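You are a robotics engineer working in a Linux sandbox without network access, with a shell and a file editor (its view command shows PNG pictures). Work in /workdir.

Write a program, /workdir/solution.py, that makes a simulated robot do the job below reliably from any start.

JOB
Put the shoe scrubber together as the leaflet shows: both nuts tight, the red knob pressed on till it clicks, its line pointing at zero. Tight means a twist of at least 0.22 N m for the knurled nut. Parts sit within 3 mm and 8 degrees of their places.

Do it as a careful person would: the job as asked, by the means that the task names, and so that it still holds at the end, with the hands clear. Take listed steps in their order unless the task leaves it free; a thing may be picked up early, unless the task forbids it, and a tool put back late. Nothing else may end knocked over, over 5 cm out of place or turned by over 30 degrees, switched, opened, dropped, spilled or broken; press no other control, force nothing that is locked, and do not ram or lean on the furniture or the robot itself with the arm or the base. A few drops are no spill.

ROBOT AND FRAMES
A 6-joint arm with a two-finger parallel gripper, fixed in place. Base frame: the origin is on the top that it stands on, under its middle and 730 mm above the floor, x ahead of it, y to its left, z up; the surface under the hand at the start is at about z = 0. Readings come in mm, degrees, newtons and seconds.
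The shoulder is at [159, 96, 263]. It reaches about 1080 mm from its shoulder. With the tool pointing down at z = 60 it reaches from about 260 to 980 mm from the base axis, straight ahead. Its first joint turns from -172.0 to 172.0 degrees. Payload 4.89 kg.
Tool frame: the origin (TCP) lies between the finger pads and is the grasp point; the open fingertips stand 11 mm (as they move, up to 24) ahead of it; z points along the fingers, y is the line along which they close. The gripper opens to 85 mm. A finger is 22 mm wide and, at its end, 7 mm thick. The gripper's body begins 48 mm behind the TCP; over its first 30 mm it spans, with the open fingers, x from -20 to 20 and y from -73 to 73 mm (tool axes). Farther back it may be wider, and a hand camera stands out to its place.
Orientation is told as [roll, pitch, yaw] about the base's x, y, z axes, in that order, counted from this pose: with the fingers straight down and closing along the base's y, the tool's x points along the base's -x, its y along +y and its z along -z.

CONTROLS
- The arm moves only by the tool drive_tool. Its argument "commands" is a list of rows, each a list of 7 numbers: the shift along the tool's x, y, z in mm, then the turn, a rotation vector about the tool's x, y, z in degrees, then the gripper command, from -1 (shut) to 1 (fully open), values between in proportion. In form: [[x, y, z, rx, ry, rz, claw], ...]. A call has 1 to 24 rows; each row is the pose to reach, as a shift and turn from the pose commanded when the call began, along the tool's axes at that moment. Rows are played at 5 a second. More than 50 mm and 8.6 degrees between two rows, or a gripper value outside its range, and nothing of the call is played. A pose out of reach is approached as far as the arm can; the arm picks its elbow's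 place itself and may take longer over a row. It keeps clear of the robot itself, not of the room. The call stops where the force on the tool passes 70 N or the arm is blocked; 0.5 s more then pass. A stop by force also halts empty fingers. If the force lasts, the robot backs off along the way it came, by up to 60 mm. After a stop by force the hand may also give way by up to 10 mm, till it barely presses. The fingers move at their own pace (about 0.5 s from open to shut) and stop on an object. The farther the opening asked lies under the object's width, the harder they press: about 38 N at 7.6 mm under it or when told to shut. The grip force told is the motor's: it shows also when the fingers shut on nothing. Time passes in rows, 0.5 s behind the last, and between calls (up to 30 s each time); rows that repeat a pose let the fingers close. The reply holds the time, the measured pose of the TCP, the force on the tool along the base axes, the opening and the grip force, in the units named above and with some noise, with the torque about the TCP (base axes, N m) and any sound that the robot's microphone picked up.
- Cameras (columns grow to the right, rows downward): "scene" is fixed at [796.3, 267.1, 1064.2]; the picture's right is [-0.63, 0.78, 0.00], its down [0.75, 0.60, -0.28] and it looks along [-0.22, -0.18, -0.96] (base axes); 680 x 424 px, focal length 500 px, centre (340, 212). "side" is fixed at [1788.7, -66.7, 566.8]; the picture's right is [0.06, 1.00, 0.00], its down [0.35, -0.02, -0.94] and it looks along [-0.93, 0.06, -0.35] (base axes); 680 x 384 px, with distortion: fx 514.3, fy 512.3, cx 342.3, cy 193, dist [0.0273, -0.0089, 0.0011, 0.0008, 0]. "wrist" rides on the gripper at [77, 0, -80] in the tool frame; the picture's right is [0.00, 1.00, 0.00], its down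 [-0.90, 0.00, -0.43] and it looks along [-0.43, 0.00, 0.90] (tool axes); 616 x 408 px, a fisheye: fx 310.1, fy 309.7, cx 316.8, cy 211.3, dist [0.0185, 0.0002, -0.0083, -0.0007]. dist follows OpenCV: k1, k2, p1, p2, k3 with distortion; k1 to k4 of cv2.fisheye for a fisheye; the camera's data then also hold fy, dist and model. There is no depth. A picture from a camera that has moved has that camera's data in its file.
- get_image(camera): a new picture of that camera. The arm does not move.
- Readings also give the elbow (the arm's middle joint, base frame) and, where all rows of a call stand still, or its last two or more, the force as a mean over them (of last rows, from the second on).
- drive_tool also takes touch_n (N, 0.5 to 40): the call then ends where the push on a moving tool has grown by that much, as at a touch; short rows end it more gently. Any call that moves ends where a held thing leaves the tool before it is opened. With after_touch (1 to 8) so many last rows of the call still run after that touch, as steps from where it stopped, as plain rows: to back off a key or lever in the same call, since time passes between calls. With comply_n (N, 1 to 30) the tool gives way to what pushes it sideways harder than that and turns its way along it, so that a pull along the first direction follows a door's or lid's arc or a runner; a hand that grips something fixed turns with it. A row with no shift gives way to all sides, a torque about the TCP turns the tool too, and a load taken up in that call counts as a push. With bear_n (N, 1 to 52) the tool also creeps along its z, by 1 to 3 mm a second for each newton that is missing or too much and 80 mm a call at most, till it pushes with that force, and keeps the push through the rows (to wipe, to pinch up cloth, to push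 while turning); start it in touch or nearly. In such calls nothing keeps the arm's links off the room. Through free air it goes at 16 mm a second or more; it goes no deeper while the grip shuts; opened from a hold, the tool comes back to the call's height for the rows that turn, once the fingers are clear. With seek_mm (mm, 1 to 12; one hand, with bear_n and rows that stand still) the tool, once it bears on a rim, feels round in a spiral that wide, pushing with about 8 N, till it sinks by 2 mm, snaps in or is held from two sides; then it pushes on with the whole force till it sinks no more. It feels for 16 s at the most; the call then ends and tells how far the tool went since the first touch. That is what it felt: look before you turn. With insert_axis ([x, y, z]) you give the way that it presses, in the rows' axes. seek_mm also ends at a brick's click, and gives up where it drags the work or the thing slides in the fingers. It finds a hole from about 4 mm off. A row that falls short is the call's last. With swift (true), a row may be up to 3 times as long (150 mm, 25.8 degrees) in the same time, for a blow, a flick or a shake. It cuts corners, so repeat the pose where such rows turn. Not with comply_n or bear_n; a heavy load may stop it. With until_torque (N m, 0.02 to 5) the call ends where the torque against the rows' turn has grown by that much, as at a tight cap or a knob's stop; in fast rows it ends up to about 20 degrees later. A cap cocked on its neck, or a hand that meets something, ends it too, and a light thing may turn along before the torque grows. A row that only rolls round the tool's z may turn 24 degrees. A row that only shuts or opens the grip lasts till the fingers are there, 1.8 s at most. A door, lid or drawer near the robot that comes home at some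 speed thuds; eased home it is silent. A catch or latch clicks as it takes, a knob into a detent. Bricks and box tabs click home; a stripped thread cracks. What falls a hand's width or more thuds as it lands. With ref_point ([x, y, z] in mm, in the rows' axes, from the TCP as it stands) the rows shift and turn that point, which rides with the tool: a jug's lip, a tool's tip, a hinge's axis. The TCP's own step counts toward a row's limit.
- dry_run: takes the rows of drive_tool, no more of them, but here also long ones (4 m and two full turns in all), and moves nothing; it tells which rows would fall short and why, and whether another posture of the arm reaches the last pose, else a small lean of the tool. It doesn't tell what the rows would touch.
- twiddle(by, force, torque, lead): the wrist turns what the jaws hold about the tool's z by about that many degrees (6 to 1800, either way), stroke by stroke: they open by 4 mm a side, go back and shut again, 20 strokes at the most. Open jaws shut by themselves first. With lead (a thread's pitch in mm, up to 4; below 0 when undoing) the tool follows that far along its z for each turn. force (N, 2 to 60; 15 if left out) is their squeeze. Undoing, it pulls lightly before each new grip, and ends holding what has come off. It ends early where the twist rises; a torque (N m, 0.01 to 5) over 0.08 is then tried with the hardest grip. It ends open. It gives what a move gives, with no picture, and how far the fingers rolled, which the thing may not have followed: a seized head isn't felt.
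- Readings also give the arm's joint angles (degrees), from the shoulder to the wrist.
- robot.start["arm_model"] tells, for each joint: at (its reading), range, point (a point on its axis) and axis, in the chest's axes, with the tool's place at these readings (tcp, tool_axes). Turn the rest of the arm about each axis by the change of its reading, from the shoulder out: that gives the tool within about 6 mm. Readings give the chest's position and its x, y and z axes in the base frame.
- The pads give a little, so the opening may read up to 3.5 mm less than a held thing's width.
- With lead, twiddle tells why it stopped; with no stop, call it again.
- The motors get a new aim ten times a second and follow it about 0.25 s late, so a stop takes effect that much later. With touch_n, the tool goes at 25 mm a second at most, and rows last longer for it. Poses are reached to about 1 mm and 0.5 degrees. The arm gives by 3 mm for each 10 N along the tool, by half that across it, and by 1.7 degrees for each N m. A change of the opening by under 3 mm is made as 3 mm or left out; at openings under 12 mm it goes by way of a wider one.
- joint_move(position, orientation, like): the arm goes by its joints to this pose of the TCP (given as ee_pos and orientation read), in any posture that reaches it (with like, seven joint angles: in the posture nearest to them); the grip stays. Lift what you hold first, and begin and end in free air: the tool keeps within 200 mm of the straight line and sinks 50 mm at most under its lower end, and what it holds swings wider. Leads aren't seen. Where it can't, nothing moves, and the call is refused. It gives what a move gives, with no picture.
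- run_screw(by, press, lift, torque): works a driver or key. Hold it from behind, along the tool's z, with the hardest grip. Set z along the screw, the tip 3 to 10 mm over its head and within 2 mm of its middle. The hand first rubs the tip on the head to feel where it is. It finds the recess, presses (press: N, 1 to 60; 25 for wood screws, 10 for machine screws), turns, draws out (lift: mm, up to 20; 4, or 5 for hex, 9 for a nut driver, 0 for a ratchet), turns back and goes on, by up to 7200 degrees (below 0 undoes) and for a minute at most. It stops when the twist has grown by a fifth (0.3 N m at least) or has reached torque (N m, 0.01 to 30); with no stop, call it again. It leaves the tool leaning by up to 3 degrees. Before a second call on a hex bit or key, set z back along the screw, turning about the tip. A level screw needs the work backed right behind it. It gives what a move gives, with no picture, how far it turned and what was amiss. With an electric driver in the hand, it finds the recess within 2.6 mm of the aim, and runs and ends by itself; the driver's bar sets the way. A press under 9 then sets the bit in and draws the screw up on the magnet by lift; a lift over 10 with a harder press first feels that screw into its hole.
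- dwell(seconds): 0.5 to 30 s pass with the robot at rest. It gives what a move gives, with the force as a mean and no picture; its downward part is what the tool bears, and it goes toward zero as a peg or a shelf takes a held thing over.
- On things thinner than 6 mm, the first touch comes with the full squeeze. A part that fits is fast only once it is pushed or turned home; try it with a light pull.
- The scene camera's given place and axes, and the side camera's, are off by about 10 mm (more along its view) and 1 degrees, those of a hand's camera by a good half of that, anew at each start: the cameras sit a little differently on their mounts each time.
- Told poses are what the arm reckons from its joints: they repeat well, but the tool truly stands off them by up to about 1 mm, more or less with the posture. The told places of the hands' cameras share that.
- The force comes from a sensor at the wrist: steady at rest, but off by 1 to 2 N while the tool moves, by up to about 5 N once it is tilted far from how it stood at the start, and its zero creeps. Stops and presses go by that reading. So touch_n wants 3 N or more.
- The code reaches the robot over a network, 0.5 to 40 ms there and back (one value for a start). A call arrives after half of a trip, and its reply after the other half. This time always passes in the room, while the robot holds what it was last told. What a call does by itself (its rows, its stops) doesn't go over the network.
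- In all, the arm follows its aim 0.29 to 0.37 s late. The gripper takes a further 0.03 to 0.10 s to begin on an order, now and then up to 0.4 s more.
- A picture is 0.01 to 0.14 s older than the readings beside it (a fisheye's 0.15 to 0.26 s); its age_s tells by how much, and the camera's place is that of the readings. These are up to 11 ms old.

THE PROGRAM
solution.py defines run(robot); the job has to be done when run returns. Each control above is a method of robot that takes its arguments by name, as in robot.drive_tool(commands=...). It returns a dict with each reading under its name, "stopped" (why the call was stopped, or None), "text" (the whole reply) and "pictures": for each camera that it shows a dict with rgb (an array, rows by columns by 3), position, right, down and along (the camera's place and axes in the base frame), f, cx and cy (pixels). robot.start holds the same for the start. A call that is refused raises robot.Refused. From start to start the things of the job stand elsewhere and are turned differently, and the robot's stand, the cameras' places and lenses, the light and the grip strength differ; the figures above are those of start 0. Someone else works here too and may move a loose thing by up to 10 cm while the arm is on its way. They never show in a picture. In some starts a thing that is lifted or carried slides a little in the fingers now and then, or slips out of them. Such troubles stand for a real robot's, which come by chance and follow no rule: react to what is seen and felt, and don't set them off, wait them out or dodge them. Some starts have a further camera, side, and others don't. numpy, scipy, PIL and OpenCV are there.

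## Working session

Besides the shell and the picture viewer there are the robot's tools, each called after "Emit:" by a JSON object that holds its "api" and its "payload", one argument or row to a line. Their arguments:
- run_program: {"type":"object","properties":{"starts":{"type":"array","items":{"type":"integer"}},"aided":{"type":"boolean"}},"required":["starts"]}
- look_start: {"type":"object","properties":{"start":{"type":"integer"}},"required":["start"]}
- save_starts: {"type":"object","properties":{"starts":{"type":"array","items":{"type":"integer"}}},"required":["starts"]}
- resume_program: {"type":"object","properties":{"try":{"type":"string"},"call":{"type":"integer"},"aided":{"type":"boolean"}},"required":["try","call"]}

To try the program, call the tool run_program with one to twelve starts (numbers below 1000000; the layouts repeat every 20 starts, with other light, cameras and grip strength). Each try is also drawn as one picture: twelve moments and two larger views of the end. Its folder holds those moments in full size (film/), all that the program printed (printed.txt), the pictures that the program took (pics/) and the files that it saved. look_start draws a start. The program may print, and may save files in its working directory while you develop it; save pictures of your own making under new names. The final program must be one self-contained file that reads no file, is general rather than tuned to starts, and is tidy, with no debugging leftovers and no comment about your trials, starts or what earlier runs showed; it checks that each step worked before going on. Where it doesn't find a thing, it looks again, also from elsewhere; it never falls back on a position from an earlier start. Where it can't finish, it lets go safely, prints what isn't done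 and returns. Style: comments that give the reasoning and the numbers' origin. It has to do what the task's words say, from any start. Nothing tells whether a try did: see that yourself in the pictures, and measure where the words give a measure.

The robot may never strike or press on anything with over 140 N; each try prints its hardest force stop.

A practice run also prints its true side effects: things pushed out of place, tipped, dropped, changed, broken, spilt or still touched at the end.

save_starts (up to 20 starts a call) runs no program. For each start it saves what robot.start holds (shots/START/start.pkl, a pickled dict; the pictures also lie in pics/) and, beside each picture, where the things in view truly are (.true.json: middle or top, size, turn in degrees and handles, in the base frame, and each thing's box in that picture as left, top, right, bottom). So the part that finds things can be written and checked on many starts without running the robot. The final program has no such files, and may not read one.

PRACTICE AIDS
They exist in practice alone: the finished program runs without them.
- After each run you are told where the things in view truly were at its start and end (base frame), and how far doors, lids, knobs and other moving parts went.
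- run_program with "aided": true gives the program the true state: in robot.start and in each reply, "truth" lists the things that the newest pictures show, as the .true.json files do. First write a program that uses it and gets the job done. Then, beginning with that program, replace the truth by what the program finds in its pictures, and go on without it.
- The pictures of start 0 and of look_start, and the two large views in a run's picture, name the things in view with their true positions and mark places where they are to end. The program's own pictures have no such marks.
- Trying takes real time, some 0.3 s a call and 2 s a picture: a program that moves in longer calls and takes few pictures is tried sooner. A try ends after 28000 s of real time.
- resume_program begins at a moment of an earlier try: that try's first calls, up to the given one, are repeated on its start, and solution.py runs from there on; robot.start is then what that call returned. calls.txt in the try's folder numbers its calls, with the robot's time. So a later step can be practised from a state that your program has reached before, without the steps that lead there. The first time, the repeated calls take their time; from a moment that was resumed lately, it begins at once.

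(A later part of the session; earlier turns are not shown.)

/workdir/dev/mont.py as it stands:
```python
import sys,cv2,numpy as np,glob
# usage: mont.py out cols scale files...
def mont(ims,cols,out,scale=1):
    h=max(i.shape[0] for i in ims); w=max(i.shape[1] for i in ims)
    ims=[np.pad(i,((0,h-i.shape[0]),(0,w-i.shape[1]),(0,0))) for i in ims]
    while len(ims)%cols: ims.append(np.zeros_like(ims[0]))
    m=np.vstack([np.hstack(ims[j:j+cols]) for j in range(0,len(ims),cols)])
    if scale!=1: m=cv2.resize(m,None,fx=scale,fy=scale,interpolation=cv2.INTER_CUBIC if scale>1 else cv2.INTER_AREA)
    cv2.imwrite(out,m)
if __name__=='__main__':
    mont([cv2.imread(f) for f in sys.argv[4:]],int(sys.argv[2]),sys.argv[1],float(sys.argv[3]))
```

```bash
cd /workdir; cat src/g_bench.py
```

```text
# ------------------------------------------------------------------ what stands where

TRAVEL_Z = 235.0  # TCP height at which a hanging disc passes 20 mm over the nuts
LEAFLET_TOP = 265.0  # the tallest thing on the table
SURVEY_Z = LEAFLET_TOP + 65  # the shut fingertips pass 40 mm over it
TRAY_RIM = 12.0
GUARD_SAG = 40.0  # how much lower the guard hangs if it slides to the fingertips and swings by 8 degrees


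class Unfinished(Exception):
    """The job cannot go on."""


class Kind:
    """A sort of part. It is gripped at a width, to a depth under its top, and fits again after each period."""

    def __init__(self, name, edges, score, radius, height, width, depth, period=None):
        self.name, self.edges, self.score = name, edges, score
        self.radius, self.height, self.width, self.depth, self.period = radius, height, width, depth, period
        self.square_hole = period == 90


COLLAR = Kind('seal collar', collar_edges, collar_score, 25, 14, 30, 10.5, 90)
BLUE = Kind('blue brush disc', disc_edges, coloured_disc_score('blue'), 41, 26, 30, 11, 90)
YELLOW = Kind('yellow brush disc', disc_edges, coloured_disc_score('yellow'), 41, 26, 30, 11, 90)
WHITE = Kind('white brush disc', disc_edges, white_disc_score, 41, 26, 30, 11, 90)
NUT = Kind('knurled nut', nut_edges, nut_score, 17, 22, 34, 11)
KNOB = Kind('speed knob', knob_edges, knob_score, 16, 20, 32, 11, 360)
CUP = Kind('soap cup', cup_edges, cup_score, 21, 46, 42, 18)
GUARD = Kind('splash guard', guard_edges, None, 2, GUARD_HEIGHT, 4, 25, 180)
# Where two kinds seem to stand in one place, the one with the more telling colours is right.
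ROUND_KINDS = (BLUE, YELLOW, CUP, KNOB, NUT, WHITE, COLLAR)


class Part:
    def __init__(self, kind, frame, score=1.0, views=()):
        self.kind, self.frame, self.score, self.views = kind, frame, score, list(views)

    @property
    def at(self):
        return self.frame[:3, 3]

    def block(self):
        return Block(self.frame, self.at[2], self.kind.radius, (GUARD_HALF if self.kind is GUARD else 0, 0))


def fit_part(kind, views, frame, leeway, reaches=(5, 4, 3, 2)):
    """The best fit of a part whose turn is not yet known. leeway is that of its shifts and tilts."""
    if kind.square_hole:
        for _ in range(2):
            turned = frame @ upright(0, 0, 0, square_turn(views, frame))
            fit = fit_edges(views, kind.edges, turned, [*leeway, 0.1], reaches)
            frame = fit.frame
        return fit
    turns, play = range(0, 360, 15) if kind is KNOB else [0], 6 if kind.period else 0.01
    fits = [fit_edges(views, kind.edges, frame @ upright(0, 0, 0, turn), [*leeway, play], reaches) for turn in turns]
    return max(fits, key=lambda fit: fit.share)


def fit_near(kind, views, point):
    """Fit a part near a point from the colour search, which is good to 2 mm as a rule, and else to 6."""
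    for shift in ([0, 0, 0], [4, 0, 0], [-4, 0, 0], [0, 4, 0], [0, -4, 0]):
        fit = fit_part(kind, views, pose(point + shift), [3, 3, 3, 0.01, 0.01], (3, 2, 2))
        if fit.share > 0.45:
            break
    return fit


class Load:
    """A part in the fingers. Later pictures are held against the one taken when it was gripped."""

    def __init__(self, part, view):
        self.kind = kind = part.kind
        # The fingers centre the part, and straighten it if it lay aslant.
        leeway = [2, 2, 0.05, *[0.05 + tilt_of(part.frame) / 2] * 2]
        shifts = (0, -3, 3, -6, 6) if kind is GUARD else (0,)
        fits = {x: fit_part(kind, [view], part.frame @ upright(x, 0, 0), leeway, (6, 4, 3, 2)) for x in shifts}
        fit = fits[max(shifts, key=lambda x: fits[x].share - 0.02 * abs(x))]
        log('gripped', difference(part.frame, fit.frame), round(fit.share, 2), TRUTH(kind, fit))  # DEV
        if fit.share < 0.35:
            raise Trouble(f'the {kind.name} is not in the fingers as it should be')
        self.edges = edges_as_seen(view, kind.edges, fit.frame)
        self.edges_frame = self.held = inverse(view.tool) @ fit.frame
        self.hole_turns = [0.0]

    def follow(self, view):
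        """Update `held`, the part's frame in the tool's: it may have slid down or swung between the pads."""
        kind = self.kind
        if kind is GUARD:
            # It is seen edge on, which shows neither a slide nor a swing.
            starts, leeway = [view.tool @ self.edges_frame], [2, 2, 0.05, 0.05, 0.05, 3]
        else:
            pads = pose([0, 0, tip_reach(kind.width) - kind.depth / 2])
            swings = [nudged(pads, [0, 0, 0, 0, angle, 0]) @ inverse(pads) for angle in (0, -10, 10)]
            starts = [raised(view.tool @ swing @ self.edges_frame, -drop)
                      for drop in (0, 3, 6, 9, -3, -6) for swing in swings]
            leeway = [3, 3, 3, 5, 5, 3 if kind is KNOB else 0.1]
        fits = [fit_edges([view], lambda eye: self.edges, start, leeway, (6, 4, 3, 2)) for start in starts]
        fit = max(fits, key=lambda fit: fit.share + 0.15 * (fit is fits[0]))
        log('held', difference(starts[0], fit.frame), round(fit.share, 2), round(fits[0].share, 2), TRUTH(kind, fit))  # DEV
        if fit.share < 0.4:
            if kind is GUARD:
                return
            raise Trouble(f'the {kind.name} sits badly in the fingers')
        self.edges_frame = self.held = inverse(view.tool) @ fit.frame
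        if kind.square_hole:
            # The light on the hole's chamfer changes as the hand turns, so its turn is taken from three pictures.
            self.hole_turns.append(square_turn([view], fit.frame))
            self.held = self.held @ upright(0, 0, 0, np.median(self.hole_turns[-3:]))
        elif kind is KNOB:
            # Its rim looks the same at any turn, and nothing but its line shows how it will click on.
            self.held = self.held @ upright(0, 0, 0, line_turn(view, fit.frame))

    def underside(self):
        """Points along the part's lower edge, in the tool's axes."""
        if self.kind is GUARD:
            z = -GUARD_HEIGHT - GUARD_SAG
            return apply(self.held, np.linspace([-GUARD_HALF, 0, z], [GUARD_HALF, 0, z], 15))
        return apply(self.held, circle(self.kind.radius, -self.kind.height, ANY, 16)[:, :3])


def facing_yaw(point):
    """The hand's yaw with the last joint in the middle of its range."""
    return Posture(hand_pose(point, 0)).first


def at_radius(point, low, high):
    """The point on the table, moved toward or away from the arm's column till it lies between two radii."""
    radius = apart(point, AXIS)
    return AXIS + (np.array([*point[:2], 0]) - AXIS) * np.clip(radius, low, high) / radius


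class Bench:
    """What is known of the table, the looking that keeps it up to date, and the ways across it."""

    def __init__(self, arm):
        self.arm = arm
        self.base = None
        self.stacks = [DECK_Z, DECK_Z]
        self.guard_in = False
        self.loose = []
        self.load = None
        self.table = np.zeros((0, 2), np.float32)

    # ---- moving about

    def blocks(self, without=None, spindle=None, deck=True):
        """All that the hand has to keep clear of, but for the part, spindle or deck that it works on."""
        blocks = [part.block() for part in self.loose if part is not without]
        blocks.append(Block(self.base, CHANNEL_TOP if deck else 0, 0, BASE_HALF))
        for index, (at, top) in enumerate(zip(SPINDLES, self.stacks)):
            if index != spindle:
                frame = self.base @ upright(*at, 0)
                blocks += [Block(frame, top, WHITE.radius), Block(frame, NUT_TOP, NUT.radius if top > 140 else 9)]
        if self.guard_in:
            blocks.append(Block(self.base @ upright(*CHANNEL, 0), DECK_Z + GUARD_HEIGHT, 3, (GUARD_HALF, 0)))
        return blocks

    def beside_base(self, point):
        """Level distance from the base; zero over it."""
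        return Block(self.base, np.inf, 0, BASE_HALF).distance(point)

    def body(self):
        """Points all over the hand and what it carries, in the tool's axes. Empty fingers may be about to open."""
        other = self.load.underside() if self.load else hand_points(42.5 * (self.arm.claw + 1))
        return np.vstack([hand_points(self.arm.opening), other])

    def hang(self, tool):
        """How far the hand or its load reaches below the TCP."""
        return -(self.body() @ tool[2, :3]).min()

    def climb(self, tool, height):
        """Waypoints from a pose up to a height.

        Over the base the way is as straight up as the reach allows, for the leaflet may stand close by.
        Elsewhere it slants outward, which keeps the elbow forward, as soon as it is clear of what lies around.
        """
        top = at_height(tool, max(height, tool[2, 3]))
        if self.beside_base(tool[:3, 3]) < 20:
            return [within_reach(at_height(tool, z)) for z in [*np.arange(tool[2, 3] + 36, top[2, 3], 36), top[2, 3]]]
        top, points, blocks = within_reach(top, ELBOW_ROOM), self.body(), self.blocks()
        for z in [*np.arange(tool[2, 3], top[2, 3], 20), top[2, 3]]:
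            corner = within_reach(at_height(tool, z))
            if all(clearance(way, points, blocks) > 15 for way in [corner, *route([corner, top], 20)]):
                break
        return [corner, top]

    def way_to(self, target, height=None):
        """Waypoints up, across and down; high enough to pass over the nuts unless a height is given."""
        height = height or max(TRAVEL_Z, NUT_TOP + 20 + self.hang(target))
        return [*self.climb(self.arm.tool, height), *self.climb(target, height)[::-1], target]

    def steer(self, *waypoints):
        """Within 15 mm of anything the hand goes slowly and stops at a touch; a knock at full speed reaches 140 N."""
        arm, points, blocks = self.arm, self.body(), self.blocks()
        way = [arm.tool, *route([arm.tool, *waypoints], 40)]
        near = [clearance(tool, points, blocks) < 15 for tool in way]
        for slow, legs in groupby(range(1, len(way)), key=lambda leg: near[leg - 1] or near[leg]):
            poses = [way[leg] for leg in legs]
            if not slow:
                arm.travel(*poses)
            elif not arm.move(*poses, step=5, hold=2, touch_n=15):
                raise Trouble('the hand met something on its way')

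    def go(self, target, height=None):
        self.steer(*self.way_to(target, height))

    def go_up(self):
        self.steer(*self.climb(self.arm.tool, TRAVEL_Z))

    def look_from(self, tool, height=None):
        self.go(tool, height)
        return self.arm.look()

    def look_down_on(self, spot, aside=0.0):
        """A picture from above a spot. Over a near one the hand leans inward, which keeps the elbow forward."""
        # At 290 mm the camera, which sits behind the fingers, is still clear of the arm's column.
        spot = at_radius(spot, 290, 1000)
        first = facing_yaw(spot)
        turn_back = np.clip(first, MAST_AT + 20, -MAST_AT - 20) - first
        spot = AXIS + apart(spot, AXIS) * heading(bearing_of(spot) + turn_back)
        at = spot + aside * heading(facing_yaw(spot) + 90)
        for lean in (0, -8, -16, -24):
            tool = hand_pose(at, facing_yaw(spot), lean)
            tool = at_height(tool, SURVEY_Z + max(self.hang(tool) - 40, 0))
            if Posture(tool).elbow_back < ELBOW_ROOM:
                break
        return self.look_from(within_reach(tool, ELBOW_ROOM), tool[2, 3])

    # ---- the base

    def base_model(self, cover=None):
        """The base's edges, less those that a part covers."""
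        def edges(eye):
            found = base_edges(eye, self.stacks, self.guard_in)
            if cover is None:
                return found
            kind, own = cover.kind, inverse(self.base) @ cover.frame
            if kind is GUARD:
                to_guard = inverse(own)
                hidden = crosses_box(apply(to_guard, eye), apply(to_guard, found[:, :3]),
                                     [-GUARD_HALF - 1, -3, -GUARD_HEIGHT], [GUARD_HALF + 1, 3, 0])
            else:
                x, y, top = own[:3, 3]
                wide_to = top - (kind.height / 2 if kind.square_hole else 0)
                hidden = hidden_by_drum(found[:, :3], eye, (x, y), kind.radius + 3, top - kind.height, wide_to)
            return found[~hidden]
        return edges

    def fit_base(self, views, guess, play=0.01):
        """The best fit near a guess from the colour search, which is good to about 6 mm and 3 degrees."""
        starts = [nudged(guess, [x, y, 0, 0, 0, turn]) for x, y, turn in
                  ((0, 0, 0), (5, 0, 0), (-5, 0, 0), (0, 5, 0), (0, -5, 0), (0, 0, 3), (0, 0, -3))]
        leeway = [8, 8, 1 + 8 * play, play, play, 4]
        return max((fit_edges(views, self.base_model(), start, leeway, (7, 5, 4, 3, 2)) for start in starts),
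                   key=lambda fit: fit.share)

    def find_base(self):
        """Find the base roughly, in the scene camera's pictures or by sweeping the hand camera over the table."""
        sweep = [AXIS + 520 * heading(bearing) for bearing in (0, 50, -50, 100, -100)]
        for spot in [None, None, *sweep]:
            views = [self.arm.look_at_scene(), self.arm.look() if spot is None else self.look_down_on(spot)]
            _, self.base = max((search_base(view, view.at_height(view.eye + view.frame[:3, 2], 0), reach)
                                for view, reach in zip(views, (700, 450))), key=lambda found: found[0])
            view = self.look_down_on(self.base[:3, 3])
            score, guess = search_base(view, self.base[:3, 3], 350)
            # The camera's seat is not known yet, so the base may seem raised and tilted.
            fit = self.fit_base([view], guess, play=1.0)
            log('find_base', score, fit.at, fit.yaw, fit.share, fit.count)  # DEV
            if score > 0.4 and fit.share > 0.45:
                self.base = upright(*fit.at[:2], 0, fit.yaw)
                return
        raise Unfinished('the scrubber base was not found')

    def calibrate_camera(self):
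        """Picture the base from all round, with turns, shifts and leans, and work out the camera's seat."""
        middle = at_radius(self.base[:3, 3], 380, 720)
        yaw = facing_yaw(middle)
        # The elbow may swing as far as the work on the base will need anyway.
        room = max(ELBOW_ROOM, Posture(hand_pose(self.base[:3, 3] + TRAVEL_Z * UP, yaw)).elbow_back)
        stations = ((0, 0, 0, 0, 300), (-75, 0, 0, -50, 260), (-145, 15, 0, 0, 245), (-20, -18, 0, 0, 245),
                    (70, 18, 0, 50, 245), (145, 0, 0, 0, 260), (60, -10, 40, 0, 230))
        views = []
        for twist in (0, 12):
            for turn, lean, ahead, aside, z in stations:
                at = middle + ahead * heading(yaw) + aside * heading(yaw + 90) + z * UP
                self.arm.travel(within_reach(hand_pose(at, yaw + turn + twist, lean), room))
                views.append(self.arm.look())
            self.arm.mount, agreeing = calibrate(views)
            for view in views:
                view.remount(self.arm.mount)
            fit = self.fit_base(views, search_base(views[0], self.base[:3, 3], 350)[1])
            log('mount', self.arm.mount, agreeing, 'base', fit.at, fit.yaw, fit.share)  # DEV
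            if agreeing > 200 and fit.share > 0.6:
                self.base = fit.frame
                return
        raise Trouble('the hand camera could not be calibrated')

    def follow_base(self, view, cover=None):
        """Bring the base's place up to date from a close picture; it stands loose and may have shifted."""
        fit = fit_edges([view], self.base_model(cover), self.base, [1.5, 1.5, 0.3, 0.03, 0.03, 0.4])
        log('follow_base', difference(self.base, fit.frame)[[0, 1, 2, 5]], round(fit.share, 2), fit.count)  # DEV
        # A picture that shows only a few of its edges is no good for measuring, and proves less.
        if fit.share >= 0.5 and fit.count >= 25:
            self.base = upright(*fit.at, fit.yaw)
        elif fit.count >= 60 or (fit.count >= 6 and fit.share < 0.3):
            raise Trouble('the base is not where it was')

    def refind_base(self):
        for _ in range(2):
            views = [self.look_down_on(self.base[:3, 3], aside) for aside in (-45, 45)]
            guesses = [self.base] + [search_base(view, self.base[:3, 3], 350)[1] for view in views]
            fit = max((self.fit_base(views, guess) for guess in guesses), key=lambda fit: fit.share)
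            log('refind_base', fit.at, fit.yaw, fit.share, fit.count)  # DEV
            if fit.share > 0.5:
                self.base = upright(*fit.at, fit.yaw)
                return
            self.find_base()
        raise Unfinished('the scrubber base was lost from sight')

    # ---- the loose parts

    def may_lie_at(self, point, floor=0.0):
        """A loose part lies beside the base or, if it fell there, on the deck between the seats."""
        if floor:
            seats = apply(self.base, [[*at, 0] for at in (*SPINDLES, RING, KNOB_PIN)])
            return self.beside_base(point) < 1 and min(apart(point, seat) for seat in seats) > 20
        return 150 < apart(point, AXIS) < 1060 and self.beside_base(point) > 8

    def survey(self, spot, floor):
        """The parts around a spot. Two pictures must agree, which rules out the leaflet's and the floor's shapes."""
        views = [self.look_down_on(spot, aside) for aside in (-45, 45)]
        charts = [Chart(view, [*spot[:2], floor], 260) for view in views]
        self.note_table(charts[0])
        seen = []
        for kind in ROUND_KINDS:
            # Parts stand on the table or, 4 mm higher, on a tray.
            for score, point in charts[0].peaks(np.minimum(*map(kind.score, charts)), kind.height + 2, 0.3):
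                free = all(apart(point, part.at) > kind.radius + part.kind.radius - 10 for part in seen)
                if free and self.may_lie_at(point, floor):
                    fit = fit_near(kind, views, point)
                    log('  seen', kind.name, round(score, 2), point[:2], 'fit', fit.at, round(fit.share, 2), TRUTH(kind, fit))  # DEV
                    if fit.share > 0.4 and -4 < fit.at[2] - kind.height - floor < 12:
                        seen.append(Part(kind, fit.frame, score * fit.share, views))
        guards = []
        for score, frame in [] if self.guard_in else search_guard(charts, GUARD_HEIGHT + 4):
            fit = fit_edges(views, guard_edges, frame, [5, 5, 3, 0.01, 0.01, 3], (5, 4, 3, 2))
            log('  seen guard', round(score, 2), 'fit', fit.at, round(fit.share, 2), TRUTH(GUARD, fit))  # DEV
            # Any straight edge gives half of the guard's; only the guard gives both sides and its ends.
            if fit.share > 0.63 and self.may_lie_at(fit.at, floor):
                guards.append(Part(GUARD, fit.frame, score * fit.share, views))
        seen += sorted(guards, key=lambda part: part.score)[-1:]
        self.loose = seen + [part for part in self.loose if (apart(part.at, spot) > 140 or floor)
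                             and all(apart(part.at, other.at) > 30 for other in seen)]
        return seen

    def note_table(self, chart):
        """Add the wood in a chart to the table's outline. Specks and streaks on the floor do not count."""
        wood, seen = chart.layer('wood', -chart.centre[2])
        wood = (cv2.blur(wood * seen, (7, 7)) > 0.4).astype(np.uint8)
        wood = cv2.morphologyEx(wood, cv2.MORPH_OPEN, np.ones((int(70 / chart.cell),) * 2))
        corners = apply(self.base, [[x * BASE_HALF[0], y * BASE_HALF[1], 0] for x in (-1, 1) for y in (-1, 1)])
        points = np.vstack([self.table, chart.points(*np.nonzero(wood), 0)[:, :2], corners[:, :2]])
        self.table = cv2.convexHull(points.astype(np.float32))[:, 0]

    def inside_table(self, point):
        return cv2.pointPolygonTest(self.table, (float(point[0]), float(point[1])), True)

    def over_table(self, spot):
        """The spot, drawn toward the base till the hand over it stays within the table, clear of any wall."""
        for share in np.linspace(0, 1, 40):
            nearer = spot + (self.base[:3, 3] - spot) * share
            if self.inside_table(nearer) > 120:
                break
        return nearer

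    def spots_for(self, kind):
        """(spot, floor) to look for a part: where it was seen, where the scene camera suggests, then all round."""
        middle = self.base[:3, 3]
        yield from [(part.at, 0) for part in sorted(self.loose, key=lambda part: -part.score) if part.kind is kind]
        chart = Chart(self.arm.look_at_scene(), [*middle[:2], 0], 750)
        self.note_table(chart)

        def hints(sort):
            return [(score, point) for score, point in chart.peaks(sort.score(chart), 0, 0.4)
                    if self.inside_table(point) > -100 and self.may_lie_at(point)]

        # Parts lie together, so a hint beside a brightly coloured part is the likelier one.
        coloured = [point for sort in (YELLOW, CUP, KNOB, NUT, BLUE) for _, point in hints(sort)]
        ranked = sorted(hints(kind) if kind.score else [],
                        key=lambda hint: -hint[0] - 0.15 * sum(apart(hint[1], point) < 170 for point in coloured))
        rings = [[middle + radius * heading(bearing) for bearing in range(0, 360, step)]
                 for radius, step in ((260, 45), (500, 30))]
        yield from [(self.over_table(spot), 0) for spot in [point for _, point in ranked[:3]] + coloured + rings[0]]
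        yield middle, DECK_Z
        yield from [(self.over_table(spot), 0) for spot in rings[1]]

    def find(self, kind, false_finds):
        """A part of this kind. One that scores poorly, or has twice proved false, only if there is no other."""
        visited, doubtful = [], []
        for spot, floor in self.spots_for(kind):
            if floor or all(apart(spot, other) > 90 for other in visited):
                visited.append(spot)
                try:
                    found = [part for part in self.survey(spot, floor) if part.kind is kind]
                except Trouble:
                    continue
                for part in sorted(found, key=lambda part: apart(part.at, spot) / 1000 - part.score):
                    if part.score > 0.35 and sum(apart(part.at, place) < 10 for place in false_finds) < 2:
                        return part
                    doubtful.append(part)
        if not doubtful:
            raise Unfinished(f'no {kind.name} was found')
        return max(doubtful, key=lambda part: part.score)
```

```bash
cd /workdir; cat src/h_job.py
```

```text
# ------------------------------------------------------------------ the job

ATTEMPTS = 8
TOUCH = 12.0  # enough for a chamfer to draw a part in by a millimetre or two, far less than moves it in the fingers
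# A nut has to take 0.22 N m. The pads slip on it at about 0.45 N m, and the twist is read to about 0.03.
NUT_AIM, NUT_TIGHT = 0.42, 0.3
KNOB_PUSH = 55.0  # push fits take up to 45 N


class Seat:
    """A part's place on the base. All heights are those of the part's top, but for the entry that it passes.

    Under `caught` the part is past whatever could catch it; at `release` it is let go.
    """

    def __init__(self, kind, at, entry, home, caught, release=None, spindle=None):
        self.kind, self.at, self.home, self.caught, self.spindle = kind, at, home, caught, spindle
        self.hover = entry + kind.height + 10
        self.release = release or home
        # What the attempts on this seat have come to so far.
        self.false_finds, self.bad_yaws, self.carries = [], [], 0
        self.visited = False

    def places(self, z):
        """The ways that the part may stand there, in the base's frame."""
        return [upright(*self.at, z, yaw) for yaw in range(0, 360, self.kind.period or 15)]


def leaflet():
    """The seats, in the leaflet's order."""
    seats, top = [], DECK_Z
    for kind in (COLLAR, BLUE, YELLOW, WHITE):
        top += kind.height
        # Lower than 106 mm the palm would meet the spindle's tip; from there a part slides home by itself.
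        seats += [Seat(kind, at, SPINDLE_TOP, top, SHOULDER_Z + kind.height - 7, max(top, 106), index)
                  for index, at in enumerate(SPINDLES)]
    # A nut rests on its thread's start six turns above its seat.
    start = NUT_TOP + 6 * THREAD_PITCH
    seats += [Seat(NUT, at, SPINDLE_TOP, NUT_TOP, start + 2.5, start, index) for index, at in enumerate(SPINDLES)]
    return seats + [Seat(GUARD, CHANNEL, CHANNEL_TOP, DECK_Z + GUARD.height, DECK_Z + GUARD.height + 5),
                    Seat(KNOB, KNOB_PIN, KNOB_PIN_TOP, KNOB_TOP, KNOB_TOP + 4),
                    Seat(CUP, RING, RING_TOP, PANEL_Z + CUP.height, PANEL_Z + CUP.height + 4)]


def grip_pose(part, yaw, lean):
    kind = part.kind
    depth, shift = kind.depth, np.zeros(3)
    if kind.square_hole:
        # A leaning finger's corner must stay above the flange under the hub.
        depth -= max(11 * np.sin(np.radians(abs(lean))) - 1.5, 0)
    elif kind is GUARD:
        # 20 mm off its middle, the camera sees the guard's end.
        shift = -20 * heading(yaw - yaw_of(part.frame))
    else:
        depth = np.clip(part.at[2] - TRAY_RIM - 1.5, 6, depth)
    return part.frame @ backed(hand_pose(shift - depth * UP, yaw - yaw_of(part.frame), lean), tip_reach(kind.width))


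def awkwardness(tool, points, blocks):
    """Cost of a working pose: for coming within 20 mm of things, for nearing a joint's end, for a twisted wrist."""
    arm = Posture(tool)
    if arm.spare < 0 or not reachable(raised(tool, 35)):
        return np.inf
    return 3 * max(20 - clearance(tool, points, blocks), 0) + 5 * max(9 - arm.spare, 0) + abs(arm.last) / 20


class Job:
    def __init__(self, robot):
        self.arm = Arm(robot)
        self.bench = Bench(self.arm)
        self.to_do, self.faults = leaflet(), []
        self.troubles = (Trouble, robot.Refused)
        self.last_grip = None
        self.base_drawn = 0.0

    # ---- taking a part

    def best_place(self, seat, held):
        """(cost, place in the base's frame) of the handiest way to seat a part held like this."""
        points, blocks = hand_points(seat.kind.width + 12), self.bench.blocks(spindle=seat.spindle, deck=False)
        return min(((awkwardness(self.bench.base @ place @ inverse(held), points, blocks), place)
                    for place in seat.places(seat.release)), key=lambda option: option[0])

    def choose_grip(self, part, seat):
        """Yaw and lean of the grip that is handiest both here and at the seat. Very near or far parts need a lean."""
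        kind = part.kind
        points, blocks = hand_points(kind.width + 22), self.bench.blocks(without=part)
        yaws = yaw_of(part.frame) + np.array([0, 180]) if kind is GUARD else np.arange(0, 360, 15)
        options = []
        for lean in (0, 6, -6, 12, -12, 18, -18, 24, -24, 29, -29):
            for yaw in yaws:
                grip = grip_pose(part, yaw, lean)
                cost = 3 * abs(lean) + 60 * sum(abs(wrap(yaw - bad, 180)) < 40 for bad in seat.bad_yaws)
                cost += awkwardness(grip, points, blocks) if reachable(backed(grip, 40)) else np.inf
                if cost < min([option[0] for option in options], default=1000) + 30:
                    options.append((cost + self.best_place(seat, inverse(grip) @ part.frame)[0], yaw, lean))
        for cost, yaw, lean in sorted(options)[:25]:
            grip = grip_pose(part, yaw, lean)
            if cost < np.inf and self.arm.can_follow([*self.bench.way_to(backed(grip, kind.depth + 22)), grip]):
                log('grip', kind.name, round(cost), yaw, lean)  # DEV
                return yaw, lean
        raise Trouble(f'the {kind.name} is out of reach')

    @staticmethod
    def measure(part, views):
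        """Fit the part to close pictures. It stands upright unless it plainly rests on something, like a tray's rim."""
        kind = part.kind
        fit = fit_part(kind, views, upright(*part.at, yaw_of(part.frame)), [3, 3, 3, 0.01, 0.01])
        tilted = fit_edges(views, kind.edges, fit.frame, [3, 3, 3, 8, 8, 0.5], (5, 4, 3, 2, 2))
        if tilt_of(tilted.frame) > 6 and tilted.share > fit.share + 0.06:
            fit = tilted
        # Someone may have moved it since the older pictures, so the newest has to agree by itself.
        newest = fit_edges(views[-1:], kind.edges, fit.frame, [0.3, 0.3, 0.3, 0.01, 0.01, 0.01], (2, 2))
        log('measure', fit.at, round(fit.yaw, 1), round(fit.share, 2), 'tilted', round(tilt_of(tilted.frame), 1), round(tilted.share, 2), 'newest', round(newest.share, 2), TRUTH(kind, fit))  # DEV
        if min(fit.share, newest.share + 0.05) < 0.45:
            raise Trouble(f'the {kind.name} is not where it was')
        part.frame = fit.frame

    def look_from_aside(self, grip):
        """A picture whose rays cross those from just above the grip at about 20 degrees."""
        bench = self.bench
        room = max(ELBOW_ROOM, Posture(backed(grip, 50)).elbow_back)
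        stations = [within_reach(nudged(grip, [x, y, -110, 0, 0, 0]), room) for x, y in ((0, 50), (0, -50), (-50, 0))]
        for tool in stations:
            if clearance(tool, bench.body(), bench.blocks()) > 15 and self.arm.can_follow(bench.way_to(tool)):
                return bench.look_from(tool)
        return bench.look_from(within_reach(backed(grip, 110), room))

    def take(self, seat, part=None):
        """Pick up a part for a seat; it is looked for unless it is given."""
        arm, bench, kind = self.arm, self.bench, seat.kind
        arm.aim_opening(85)
        part = part or bench.find(kind, seat.false_finds)
        seat.false_finds.append(part.at)  # till the close pictures bear it out
        views = [self.look_from_aside(grip_pose(part, *self.choose_grip(part, seat)))]
        self.measure(part, part.views + views)
        yaw, lean = self.choose_grip(part, seat)
        above = backed(grip_pose(part, yaw, lean), kind.depth + 22)
        arm.aim_opening(kind.width + 22)
        turning = np.abs(difference(arm.tool, above)[3:]).max() > 20
        views.append(bench.look_from(above, None if turning else arm.at[2]))
        self.measure(part, views)
        seat.false_finds.pop()
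        self.last_grip = grip_pose(part, yaw, lean)
        if not arm.move(self.last_grip, step=5, touch_n=10):
            seat.bad_yaws.append(yaw)
            raise Trouble(f'a finger met something beside the {kind.name}')
        arm.settle(self.last_grip)
        arm.grip(kind.width)
        bench.load, seat.carries = Load(part, arm.look()), 0
        bench.loose = [other for other in bench.loose if other is not part]
        arm.travel(self.over_last_grip(), step=12)
        bench.load.follow(arm.look())

    def over_last_grip(self):
        """Leaving along the fingers also draws a disc out from under the robot's stand."""
        upright_only = self.bench.load.kind is GUARD
        return within_reach(raised(self.last_grip, 50) if upright_only else backed(self.last_grip, 50))

    def let_go(self):
        self.arm.release(self.bench.load.kind.width + 14)
        self.bench.load = None

    def put_back(self):
        """Set the load down where it was taken."""
        arm, bench = self.arm, self.bench
        over = self.over_last_grip()
        bench.go(over)
        arm.move(self.last_grip, raised(self.last_grip, -2), step=4, touch_n=TOUCH)
        bench.loose.append(Part(bench.load.kind, arm.tool @ bench.load.held))
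        self.let_go()
        arm.travel(over, step=12)

    # ---- seating a part

    def load_frame(self):
        return self.arm.tool @ self.bench.load.held

    def tool_for(self, place, z):
        """The tool pose that has the load at a place on the base, its top at the height z."""
        return self.bench.base @ at_height(place, z) @ inverse(self.bench.load.held)

    def look_past_load(self):
        """One picture shows both the load and the base, so the camera's own errors largely cancel."""
        view = self.arm.look()
        self.bench.load.follow(view)
        self.bench.follow_base(view, Part(self.bench.load.kind, self.load_frame()))

    def carry(self, seat):
        """Bring the load over its seat, and return the way that it is to stand there."""
        arm, bench, kind = self.arm, self.bench, seat.kind
        seat.carries += 1
        cost, place = self.best_place(seat, bench.load.held)
        if cost == np.inf:
            raise Trouble(f'the seat of the {kind.name} is out of reach')
        passing = NUT_TOP + 20 + kind.height + (GUARD_SAG if kind is GUARD else 0)
        bench.go(within_reach(self.tool_for(place, passing)))
        self.look_past_load()
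        seat.visited = True
        if kind is GUARD and seat.carries > 1:
            self.regrip_guard(seat, place, passing)
        if not arm.move(self.tool_for(place, seat.hover), step=5, hold=3, touch_n=TOUCH):
            raise Trouble(f'the {kind.name} met something above its seat')
        self.look_past_load()
        arm.settle(self.tool_for(place, seat.hover))
        return place

    def regrip_guard(self, seat, place, passing):
        """Stand the guard on the deck beside its channel, which undoes a swing, and grip it at full depth again."""
        arm, bench = self.arm, self.bench
        # 16 mm from the channel's middle it stands clear of both the channel's wall and the brushes.
        beside = pose([0, -16, 0]) @ place
        arm.travel(within_reach(self.tool_for(beside, passing)))
        grip = self.tool_for(beside, seat.home)
        arm.move(raised(grip, 40), raised(grip, -5), step=4, touch_n=TOUCH + 4)
        log('stood guard', arm.at[2] - grip[2, 3], bool(arm.stopped))  # DEV
        self.let_go()
        arm.move(grip, step=4, hold=2)
        arm.grip(GUARD.width)
        bench.load = Load(Part(GUARD, bench.base @ at_height(beside, seat.home)), arm.look())
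        arm.travel(raised(arm.tool, GUARD_SAG), step=12)

    def feed(self, seat, place):
        """Lower the load into its seat. Where it catches, lift it a little and try just beside."""
        arm, kind = self.arm, seat.kind
        # The chamfers take up about 1 mm and 4 degrees, and often centre a part at its first touch.
        # The knob's lead-in is poor on the side of its line, so it is aimed a little to the other.
        tries = [(0, -0.8, 0), (0, -1.6, 0)] if kind is KNOB else [(0, 0, 0)]
        tries += [(0, 0, 0)] + [(*1.3 * heading(bearing)[:2], 0) for bearing in (0, 180, 90, 270)]
        tries += [(0, 0, 5), (0, 0, -5)] if kind.square_hole else []
        tries += [(*2.2 * heading(bearing)[:2], 0) for bearing in (45, 225, 135, 315)]
        for number, (x, y, turn) in enumerate(tries):
            aim = place @ upright(x, y, 0, turn)
            if number:
                arm.move(self.tool_for(aim, self.load_frame()[2, 3] + 3), hold=2)
            arm.move(self.tool_for(aim, max(seat.caught - 6, seat.release - 2)), step=3, touch_n=TOUCH)
            log('feed', (round(x, 1), round(y, 1), turn), difference(self.bench.base @ at_height(place, 0), self.load_frame())[[0, 1, 2, 5]], bool(arm.stopped))  # DEV
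            if self.load_frame()[2, 3] < seat.caught:
                break
        else:
            raise Trouble(f'the {kind.name} would not go into its seat')
        # Go on from where the seat has drawn the part to.
        aim = inverse(self.bench.base) @ self.load_frame()
        aim = upright(*aim[:3, 3], yaw_of(aim))
        for _ in range(3):
            if self.load_frame()[2, 3] < seat.release + 1.5:
                break
            arm.move(self.tool_for(aim, seat.release - 2), step=4, touch_n=TOUCH)
            log('lower', self.load_frame()[2, 3], bool(arm.stopped))  # DEV

    def feed_guard(self, seat, place):
        """Dip one corner into the channel, run it up to the channel's end, and lower the other corner.

        Fed level, an end that caught would have 100 mm of leverage to swing the guard between the pads.
        """
        arm, bench = self.arm, self.bench
        home = bench.base @ at_height(place, seat.home)

        def tool(end, x, y, z, tilt):
            """The leading corner is x beyond its place, y beside it and z above it."""
            corner = pose([end * GUARD_HALF, 0, -GUARD_HEIGHT])
            return home @ corner @ pose([end * x, y, z], rot('y', end * tilt)) @ inverse(bench.load.held @ corner)

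        def corner_offset():
            corner = [end * GUARD_HALF, 0, -GUARD_HEIGHT]
            return (apply(inverse(home) @ self.load_frame(), corner) - corner) * [end, 1, 1]

        # The end nearer to the fingers leads, if the arm allows. Tilted by 5 degrees, the other is 17 mm higher.
        nearer = np.sign(inverse(bench.load.held)[0, 3])
        end = max((nearer, -nearer), key=lambda end: min(Posture(tool(end, 8, 0, 20, 5)).spare, 3))
        for y in (0, -2, 2, -4, 4):
            arm.move(tool(end, -12, y, 22, 5), step=6, hold=2)
            arm.move(tool(end, -12, y, 4, 5), step=3, touch_n=9)
            log('feed', y, corner_offset(), bool(arm.stopped))  # DEV
            if corner_offset()[2] < 9:
                break
        else:
            raise Trouble('the splash guard would not go into its channel')
        arm.move(tool(end, 8, y, 4, 5), step=3, touch_n=5)
        x, y, _ = corner_offset()
        log('run up', corner_offset(), bool(arm.stopped))  # DEV
        arm.move(tool(end, x + 1, y, 3, 0), step=3, hold=2)
        arm.move(tool(end, x, y, -2, 0), step=2, touch_n=6)
        log('lower', corner_offset(), self.load_frame()[2, 3], bool(arm.stopped), arm.force)  # DEV
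        if self.load_frame()[2, 3] > seat.caught:
            raise Trouble('the splash guard caught on its channel')
        # It stands on its narrow edge, so the fingers stay close till it has come to rest.
        arm.release(GUARD.width + 3)

    def bring(self, seat):
        """Put a part into its seat, and return the height of its top."""
        # A part that would not go in twice probably sits in the fingers other than it seems.
        if self.bench.load and seat.carries >= 2 and seat.kind is not GUARD:
            self.put_back()
        if not self.bench.load:
            self.take(seat)
        self.arm.heard = ''
        feed = self.feed_guard if seat.kind is GUARD else self.feed
        feed(seat, self.carry(seat))
        top = self.load_frame()[2, 3]
        self.let_go()
        return top

    # ---- checking and fastening a part

    def look_at_seat(self, seat):
        """The part's fit if it is seen home in its seat, from one of up to three sides; else None."""
        arm, bench, kind = self.arm, self.bench, seat.kind

        def edges(eye):
            found = kind.edges(eye)
            if not kind.square_hole:
                return found
            spindle = hidden_by_drum(found[:, :3], eye, (0, 0), 9.5, 0, SPINDLE_TOP - seat.home)
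            return found[~spindle & (np.hypot(found[:, 0], found[:, 1]) > 12)]

        def station(turn):
            low = hand_pose(apply(bench.base, [*seat.at, seat.home + 70]), yaw_of(bench.base) + turn)
            heights = [within_reach(raised(low, rise)) for rise in range(0, 120, 10)]
            return next((tool for tool in heights if clearance(tool, bench.body(), bench.blocks()) > 25), heights[-1])

        # Wide open, the fingers leave the view free and stand well clear on both sides of a spindle.
        bench.go_up()
        arm.set_opening(85)
        # Seen from along the base, the other spindle is in the way and the guard's height does not show.
        stations = [station(turn) for turn in (90, 270, 45, 135, 225, 315)]
        stations.sort(key=lambda tool: abs(Posture(tool).last - Posture(arm.tool).last))
        for tool in [tool for tool in stations if reachable(tool)][:3]:
            view = bench.look_from(tool)
            bench.follow_base(view, Part(kind, bench.base @ upright(*seat.at, seat.home)))
            home = bench.base @ upright(*seat.at, seat.home)
            turned = home @ upright(0, 0, 0, line_turn(view, home)) if kind is KNOB else home
            fit = fit_edges([view], edges, turned, [0.7, 0.7, 3, 0.1, 0.1, 5 if kind is KNOB else 0.1])
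            log('seated', kind.name, difference(home, fit.frame)[[0, 1, 2, 5]], round(fit.share, 2), fit.count, TRUTH(kind, fit))  # DEV
            if fit.share > 0.5 and abs(fit.at[2] - home[2, 3]) < 2.5:
                return fit
        return None

    def touch_top(self, seat, force):
        """Lower the fingertips onto the part, and return the height of its top; 0 if none is there."""
        arm, bench, kind = self.arm, self.bench, seat.kind
        # The fingers straddle a spindle, stand on the cup's rim, and else are shut.
        opening = 20 if kind.square_hole else 34 if kind is CUP else 0
        points, blocks = hand_points(opening), bench.blocks(spindle=seat.spindle, deck=False)
        # With its fingertips at 95 mm the palm is just clear of the spindle's tip.
        lowest = apply(bench.base, [*seat.at, max(seat.home - 8, 95 if kind.square_hole else 0)])
        options = [backed(hand_pose(lowest, yaw, lean), tip_reach(opening))
                   for yaw in range(0, 360, 15) for lean in ((0,) if opening else (0, -12, -24))]
        tips = min(options, key=lambda tool: awkwardness(tool, points, blocks) + 3 * (180 - tilt_of(tool)))
        bench.go(within_reach(at_height(tips, TRAVEL_Z)))
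        arm.set_opening(opening)
        bench.steer(raised(tips, seat.hover - lowest[2]))
        rest = arm.force[2]
        # A top just above the lowest point presses too little to stop the hand.
        if arm.move(tips, step=3, hold=2, touch_n=force) and arm.force[2] - rest < 3:
            return 0.0
        log('felt', apply(arm.tool, [0, 0, tip_reach(opening)])[2], seat.home)  # DEV
        return apply(arm.tool, [0, 0, tip_reach(opening)])[2]

    def feel_top(self, seat):
        """The height of the part's top, after a push that sends it home if it only sticks."""
        top = self.touch_top(seat, TOUCH)
        self.bench.go_up()
        return top

    def screw_down(self, seat, top):
        """Spin the nut down from a height with a light grip, then tighten it against the wrist's torque reading."""
        arm = self.arm

        def grip_at(z, last):
            nut = Part(NUT, self.bench.base @ upright(*seat.at, z))
            return grip_pose(nut, facing_yaw(nut.at) - last, 0)

        def room_from(last):
            swept = np.linspace(*np.sort([Posture(arm.tool).last, last, last + 90])[[0, 2]], 12)
            return min(4, *[Posture(grip_at(seat.home, angle)).spare for angle in swept])

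        # A stroke turns the last joint on by 90 degrees. Near the column the camera must stay off to one side.
        last = max((-45, 65, -155), key=room_from)

        def centre(z):
            # The hand creeps off the nut's axis from stroke to stroke.
            arm.travel(grip_at(z, last), step=5, hold=2)
            arm.settle(grip_at(z, last))

        arm.set_opening(NUT.width + 14)
        for turn in range(10):
            centre(max(top - THREAD_PITCH * turn, seat.home))
            if arm.twiddle(360, 0.2, THREAD_PITCH):
                break
        else:
            raise Trouble('the nut does not run down its thread')
        for _ in range(8):
            centre(seat.home)
            zero = arm.twist
            arm.grip(NUT.width)
            # The call counts the torque's growth only, and the grip itself may already twist the nut.
            rows = [nudged(arm.tool, [0, 0, 0, 0, 0, angle]) for angle in range(1, 25)]
            arm.play(rows, until_torque=max(NUT_AIM - (arm.twist - zero), 0.1))
            twist = NUT_AIM if 'torque' in str(arm.stopped) else arm.twist - zero
            log('tighten', turn, twist, round(arm.twist - zero, 2), arm.stopped and arm.stopped[:50])  # DEV
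            arm.release(NUT.width + 14)
            if twist > NUT_TIGHT:
                return
        raise Trouble('the nut would not come tight')

    def press_home(self, seat):
        """Press the knob on with the shut fingertips: it would slide between the pads before it clicks."""
        arm = self.arm
        if not self.touch_top(seat, 5):
            raise Trouble('the knob is not on its pin')
        # The arm gives 3 mm for 10 N, so each 2 mm add about 7 N.
        pushed = 0
        while 'snap' not in arm.heard and arm.force[2] < KNOB_PUSH and pushed < 26:
            arm.play([raised(arm.tool, -2)] * 3)
            pushed += 2
            log('press', pushed, arm.at, arm.force, arm.heard)  # DEV
        arm.play([raised(arm.tool, pushed + 10)] * 2)
        if 'snap' not in arm.heard:
            raise Trouble('the knob did not click')

    def steady_guard(self, seat):
        """True once the guard is seen upright. If it leans, fingers that stop just short of it stand it up."""
        arm, bench = self.arm, self.bench
        for _ in range(3):
            if self.look_at_seat(seat):
                return True
            guard = Part(GUARD, bench.base @ upright(*seat.at, seat.home))
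            grip = max((grip_pose(guard, yaw_of(guard.frame) + turn, 0) for turn in (0, 180)),
                       key=lambda tool: Posture(tool).spare)
            arm.aim_opening(30)
            bench.go(raised(grip, 45))
            if not arm.move(grip, step=5, touch_n=10):
                raise Trouble('a finger met the splash guard')
            arm.settle(grip)
            arm.set_opening(GUARD.width + 2)
            arm.set_opening(30)
        return False

    def attempt(self, seat):
        arm, bench, kind = self.arm, self.bench, seat.kind
        # After a mishap at the seat the part may be there already, or stick above it.
        top = 0.0
        if seat.visited and not bench.load:
            top = seat.home if self.look_at_seat(seat) else self.feel_top(seat)
        if top > seat.release + 3:
            self.take(seat, Part(kind, bench.base @ upright(*seat.at, top)))
        if bench.load or top < seat.home - 3:
            top = self.bring(seat)
        if kind is NUT:
            self.screw_down(seat, top)
        elif kind is KNOB and 'snap' not in arm.heard:
            self.press_home(seat)
        seen = self.steady_guard(seat) if kind is GUARD else self.look_at_seat(seat)
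        if not seen and abs(self.feel_top(seat) - seat.home) > 3:
            raise Trouble(f'the {kind.name} is not home in its seat')
        # Once it has clicked the knob no longer turns, and pulling at it would lift the loose base.
        if kind is KNOB and seen and abs(wrap(seen.yaw - yaw_of(bench.base))) > 8:
            self.faults.append("the knob's line does not point at zero")

    # ---- the whole

    def make_room(self):
        """Draw the base a little outward if it stands too near for the hand to work upright over its spindles."""
        arm, bench = self.arm, self.bench

        def spindles():
            return sorted(apply(bench.base, [[*at, 0] for at in SPINDLES]), key=lambda point: apart(point, AXIS))

        while True:
            near, far = spindles()
            outward = heading(bearing_of(near))
            # A thing counts as in its place within 50 mm, so the shifts stay under that in all.
            length = min(NEAREST_WRIST + 14 - apart(near, AXIS), 45 - self.base_drawn)
            if length < 4:
                return
            # The fingers close along the pull, so that the spindle cannot slide out between them.
            grip = min((hand_pose(far + 130 * UP, yaw_of(bench.base) + turn) for turn in range(0, 360, 90)),
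                       key=lambda tool: length * abs(tool[:3, 0] @ outward) + abs(Posture(tool).last) / 100)
            arm.aim_opening(45)
            bench.follow_base(bench.look_from(at_height(grip, 200)))
            if not arm.move(grip, step=5, touch_n=10):
                raise Trouble('a finger met the spindle')
            arm.grip(2 * SPINDLE_HALF)
            self.base_drawn += length
            # Held so high up, the base would dig its front edge in; with most of its weight borne it slides freely.
            there = pose(arm.at + length * outward, arm.tool[:3, :3])
            arm.move(raised(arm.tool, 5), raised(there, 5), there, step=3, hold=3, touch_n=40)
            arm.release(45)
            bench.base = pose(bench.base[:3, 3] + length * outward, bench.base[:3, :3])
            arm.travel(at_height(arm.tool, 200))
            arm.aim_opening(85)
            bench.refind_base()

    def rise(self):
        """Nothing is known of the table yet, so the hand first rises above all that may stand on it."""
        arm = self.arm
        # Beside the mast, the arm can rise only after it has swung away.
        swing = upright(*AXIS, max(MAST_AT + 15 - Posture(arm.tool).first, 0)) @ pose(-AXIS)
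        top = max(LEAFLET_TOP + 25, arm.at[2])
        arm.move(swing @ arm.tool, within_reach(at_height(swing @ arm.tool, top)))

    def prepare(self):
        self.bench.find_base()
        self.bench.calibrate_camera()
        self.make_room()

    def back_off(self):
        """Get the hand free after a mishap, keeping hold of a load only."""
        arm, bench = self.arm, self.bench
        if bench.load and arm.gripped is None:
            # It has slipped out, and is looked for under the hand first.
            bench.loose.append(Part(bench.load.kind, upright(*arm.at[:2], bench.load.kind.height)))
            bench.load = None
        if not bench.load and arm.claw == -1:
            arm.release(arm.opening + 16)
        if bench.beside_base(arm.at) < 20:
            arm.travel(*bench.climb(arm.tool, max(TRAVEL_Z, NUT_TOP + 20 + bench.hang(arm.tool))), step=15)
        elif arm.at[2] < 150:
            arm.travel(within_reach(backed(arm.tool, 50)), step=15)

    def persist(self, step, *arguments):
        for attempt in range(ATTEMPTS):
            try:
                if attempt:
                    self.back_off()
                    # Whatever went wrong at the base may have come of its shifting, or have shifted it.
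                    if step != self.prepare and self.bench.beside_base(self.arm.at) < 20:
                        self.bench.refind_base()
                return step(*arguments)
            except self.troubles as trouble:
                print(f'Attempt {attempt + 1}: {trouble}.')
                log('TROUBLE', trouble)  # DEV
        raise Unfinished(f'{ATTEMPTS} attempts failed')

    def assemble(self):
        guard = next(seat for seat in self.to_do if seat.kind is GUARD)
        self.rise()
        self.persist(self.prepare)
        while self.to_do:
            seat = self.to_do[0]
            self.persist(self.attempt, seat)
            if seat.kind.square_hole:
                self.bench.stacks[seat.spindle] = seat.home
            self.bench.guard_in |= seat.kind is GUARD
            self.to_do.pop(0)
        # Pressing the knob on may have jolted the guard.
        self.persist(self.steady_guard, guard)

    def stand_clear(self):
        """Set down whatever is still held, and leave the hand open high above the table."""
        try:
            self.back_off()
            if self.bench.load:
                self.put_back()
            self.arm.aim_opening(85)
            self.bench.look_down_on(self.bench.base[:3, 3])
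        except self.troubles as trouble:
            print(f'The hand could not be drawn clear: {trouble}.')


def run(robot):
    robot = Spy(robot)  # DEV
    job = Job(robot)
    try:
        job.assemble()
        print(', but '.join(['The shoe scrubber is put together', *job.faults]) + '.')
    except Unfinished as reason:
        left = ', '.join(seat.kind.name for seat in job.to_do) or 'the last look at the splash guard'
        print(f'Stopped, as {reason}. Not done: {left}.')
    job.stand_clear()
```

```bash
cd /workdir; cat dev/util.py dev/build.sh dev/hook.py; grep -h find_base runs/*/log.txt | awk '{print $2, $(NF-1)}' | sort -n | head -40
```

```text
import sys; sys.path.insert(0,'/workdir/dev')
from sol import *
import pickle,glob,json,time
from mont import mont
np.set_printoptions(suppress=True,linewidth=200,precision=2,legacy='1.25')
def load(run,pat='wrist*.pkl'): return [pickle.load(open(f,'rb')) for f in sorted(glob.glob(f'/workdir/runs/{run}/{pat}'))]
def mkview(d,he=np.zeros(6)): return View(d['pic'],pose(d['p'],d['R']) if d['pic'].get('model')=='fisheye' else None,d.get('w') or d.get('r',{}).get('width',85),he)
def draw(view,frame,model,s=2,crop=None,found=True,im=None):
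    im=cv2.resize(view.rgb[...,::-1],None,fx=s,fy=s,interpolation=cv2.INTER_CUBIC) if im is None else im
    e=model(apply(inverse(frame),view.eye)); P=apply(frame,e[:,:3]); ok=view.sees(P); uv=view.project(P)
    for p,o in zip(uv,ok): cv2.circle(im,tuple(int(round(v*16)) for v in (p+.5)*s-.5),16,(0,255,0) if o else (0,0,255),-1,cv2.LINE_AA,4)
    if crop:
        c=((view.project(frame[:3,3])+.5)*s).astype(int); im=np.pad(im,((crop,crop),(crop,crop),(0,0))); c=np.clip(c,0,[im.shape[1]-2*crop,im.shape[0]-2*crop])
        im=im[c[1]:c[1]+2*crop,c[0]:c[0]+2*crop].copy()
    return im
def shot(s):
    st=pickle.load(open(f'/workdir/shots/{s}/start.pkl','rb')); out={}
    for cam,p in st['pictures'].items():
        T=json.load(open(f'/workdir/shots/{s}/pics/000_{cam}.true.json')); T=T if isinstance(T,list) else T['things']
        tool=pose(st['ee_pos'],rot('xyz',st['orientation'])@FINGERS_DOWN) if cam=='wrist' else None
        out[cam]=(View(p,tool),T)
    return out
def true_frame(t): return upright(*t['centre'][:2],0 if t['name']=='scrubber base' else t['foot_top_z'][1],t['yaw'])
def mount_of(run):
    for l in open(f'/workdir/runs/{run}/log.txt'):
        if l.startswith('mount'): m=np.array(l[l.index('[')+1:l.index(']')].split(),float)
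    return m
def pic(run,n):
    d=pickle.load(open(f'/workdir/runs/{run}/wrist{n:03d}.pkl','rb')); return mkview(d,mount_of(run)),d['truth']
KINDS=(COLLAR,BLUE,YELLOW,WHITE,NUT,KNOB,CUP,GUARD)
def events(run,tag):
    last=None;kind=None
    for l in open(f'/workdir/runs/{run}/log.txt'):
        if 'PIC wrist' in l: last=int(l.split('wrist')[1])
        if l.startswith('grip '): kind=[k for k in KINDS if k.name in l][0]
        if l.startswith(tag): yield kind,last,l
def truth_of(kind,v,T):
    t=min([t for t in T if t['name']==kind.name],key=lambda t:apart(t['centre'],v.tool[:3,3]))
    return upright(*t['centre'][:2],t['centre'][2]+kind.height/2,t['yaw']),t
#!/bin/bash
# dev/sol.py: library with DEV lines; solution.py: dev build (default) or clean final build ("final")
cd /workdir; cat src/*.py > dev/sol.py
if [ "$1" = final ]; then grep -v '  # DEV$' dev/sol.py > solution.py; else cat dev/sol.py dev/hook.py $1 > solution.py; fi

# ---- development hooks
import pickle as _pk, time as _tm
_LOG=open('log.txt','w')
def log(*a):
    with np.printoptions(suppress=True,precision=2,linewidth=200,legacy='1.25'): print(*a,file=_LOG,flush=True)
_STD=('stopped','text','time','ee_pos','orientation','force','mean force','wrist_torque','width','finger_force','joint angles','elbow',"joints allow a turn about the tool's z of",'chest position','chest axes','truth','pictures','arm_model')
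class Spy:
    def __init__(s,robot): s.r=robot; s.start=robot.start; s.Refused=robot.Refused; s.n=0; s.k=0; s.last=robot.start; s.truth=robot.start.get('truth'); globals()['_SPY']=s
    def __getattr__(s,name):
        def call(**kw):
            r=getattr(s.r,name)(**kw); s.k+=1
            if r.get('truth') and r.get('pictures'): s.truth=r['truth']
            if name=='get_image':
                l=s.last; fn=f"{kw['camera']}{s.n:03d}"; s.n+=1; log(f'  #{s.k} PIC',fn)
                _pk.dump(dict(pic=r['pictures'][kw['camera']],p=np.array(l['ee_pos']),R=rot('xyz',l['orientation'])@FINGERS_DOWN,w=l['width'],truth=r.get('truth')),open(fn+'.pkl','wb'))
            elif name=='dry_run': log(f'  #{s.k} dry',r['text'][:150])
            else:
                s.last=r; o={k:v for k,v in kw.items() if k!='commands'}
                log(f'  #{s.k} {name[:5]}',len(kw.get('commands',[])),o or '','t',r['time'],r['ee_pos'],r['orientation'],'F',r.get('mean force',r['force']),'Tz',r['wrist_torque'][2],'w',r['width'],r['finger_force'],'j',r['joint angles'][0],r['joint angles'][1],r['joint angles'][6],('STOP '+r['stopped'][:90]) if r['stopped'] else '',{k:v for k,v in r.items() if k not in _STD and not k.startswith('stopped')} or '')
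            return r
        return call
    def true(s,name): return [t for t in s.truth if t['name']==name]
def true_frame(t): return upright(*t['centre'][:2],0 if t['name']=='scrubber base' else t['foot_top_z'][1],t['yaw'])
def TRUTH(kind,fit):
    T=[t for t in (_SPY.truth or []) if t['name']==kind.name]
    if not T: return ''
    t=min(T,key=lambda t:apart(t['centre'],fit.at)); top=np.array(t['centre'])+[0,0,kind.height/2]
    return 'ERR %s yaw %.0f tilt %s'%(np.round(fit.at-top,1),wrap(fit.yaw-t['yaw'],kind.period) if kind.period else 0,t['tilt'])
[ 0.7378640776699029
[ 0.7581818181818182
[ 0.7723735408560312
[ 0.7732342007434945
[ 0.7829099307159353
[ 0.8085501858736059
[ 0.8098360655737705
[ 0.8194444444444444
[ 0.8345454545454546
[ 0.8401015228426396
[ 0.8426229508196721
[ 0.8551532033426184
[ 0.8579387186629527
[ 0.8648111332007953
[ 0.8761061946902655
[ 0.8858921161825726
[ 0.8938053097345132
[ 0.8938547486033519
[ 0.8975903614457831
[329.45 0.792
[336.48 0.899581589958159
[336.53 0.8682008368200836
[336.59 0.8378378378378378
[336.62 0.895397489539749
[336.7 0.8405405405405405
[348.36 0.759090909090909
[348.39 0.7714932126696833
[348.45 0.8167420814479638
[348.56 0.7596371882086168
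[348.56 0.7755102040816326
[348.59 0.8154897494305239
[349.39 0.7514018691588785
[351.04 0.8017429193899782
[352.64 0.8045454545454546
[352.95 0.8232662192393736
[355.12 0.7797752808988764
[355.3 0.7802690582959642
[356.9 0.8053691275167785
[357.85 0.7232472324723247
[357.99 0.7217391304347827
```

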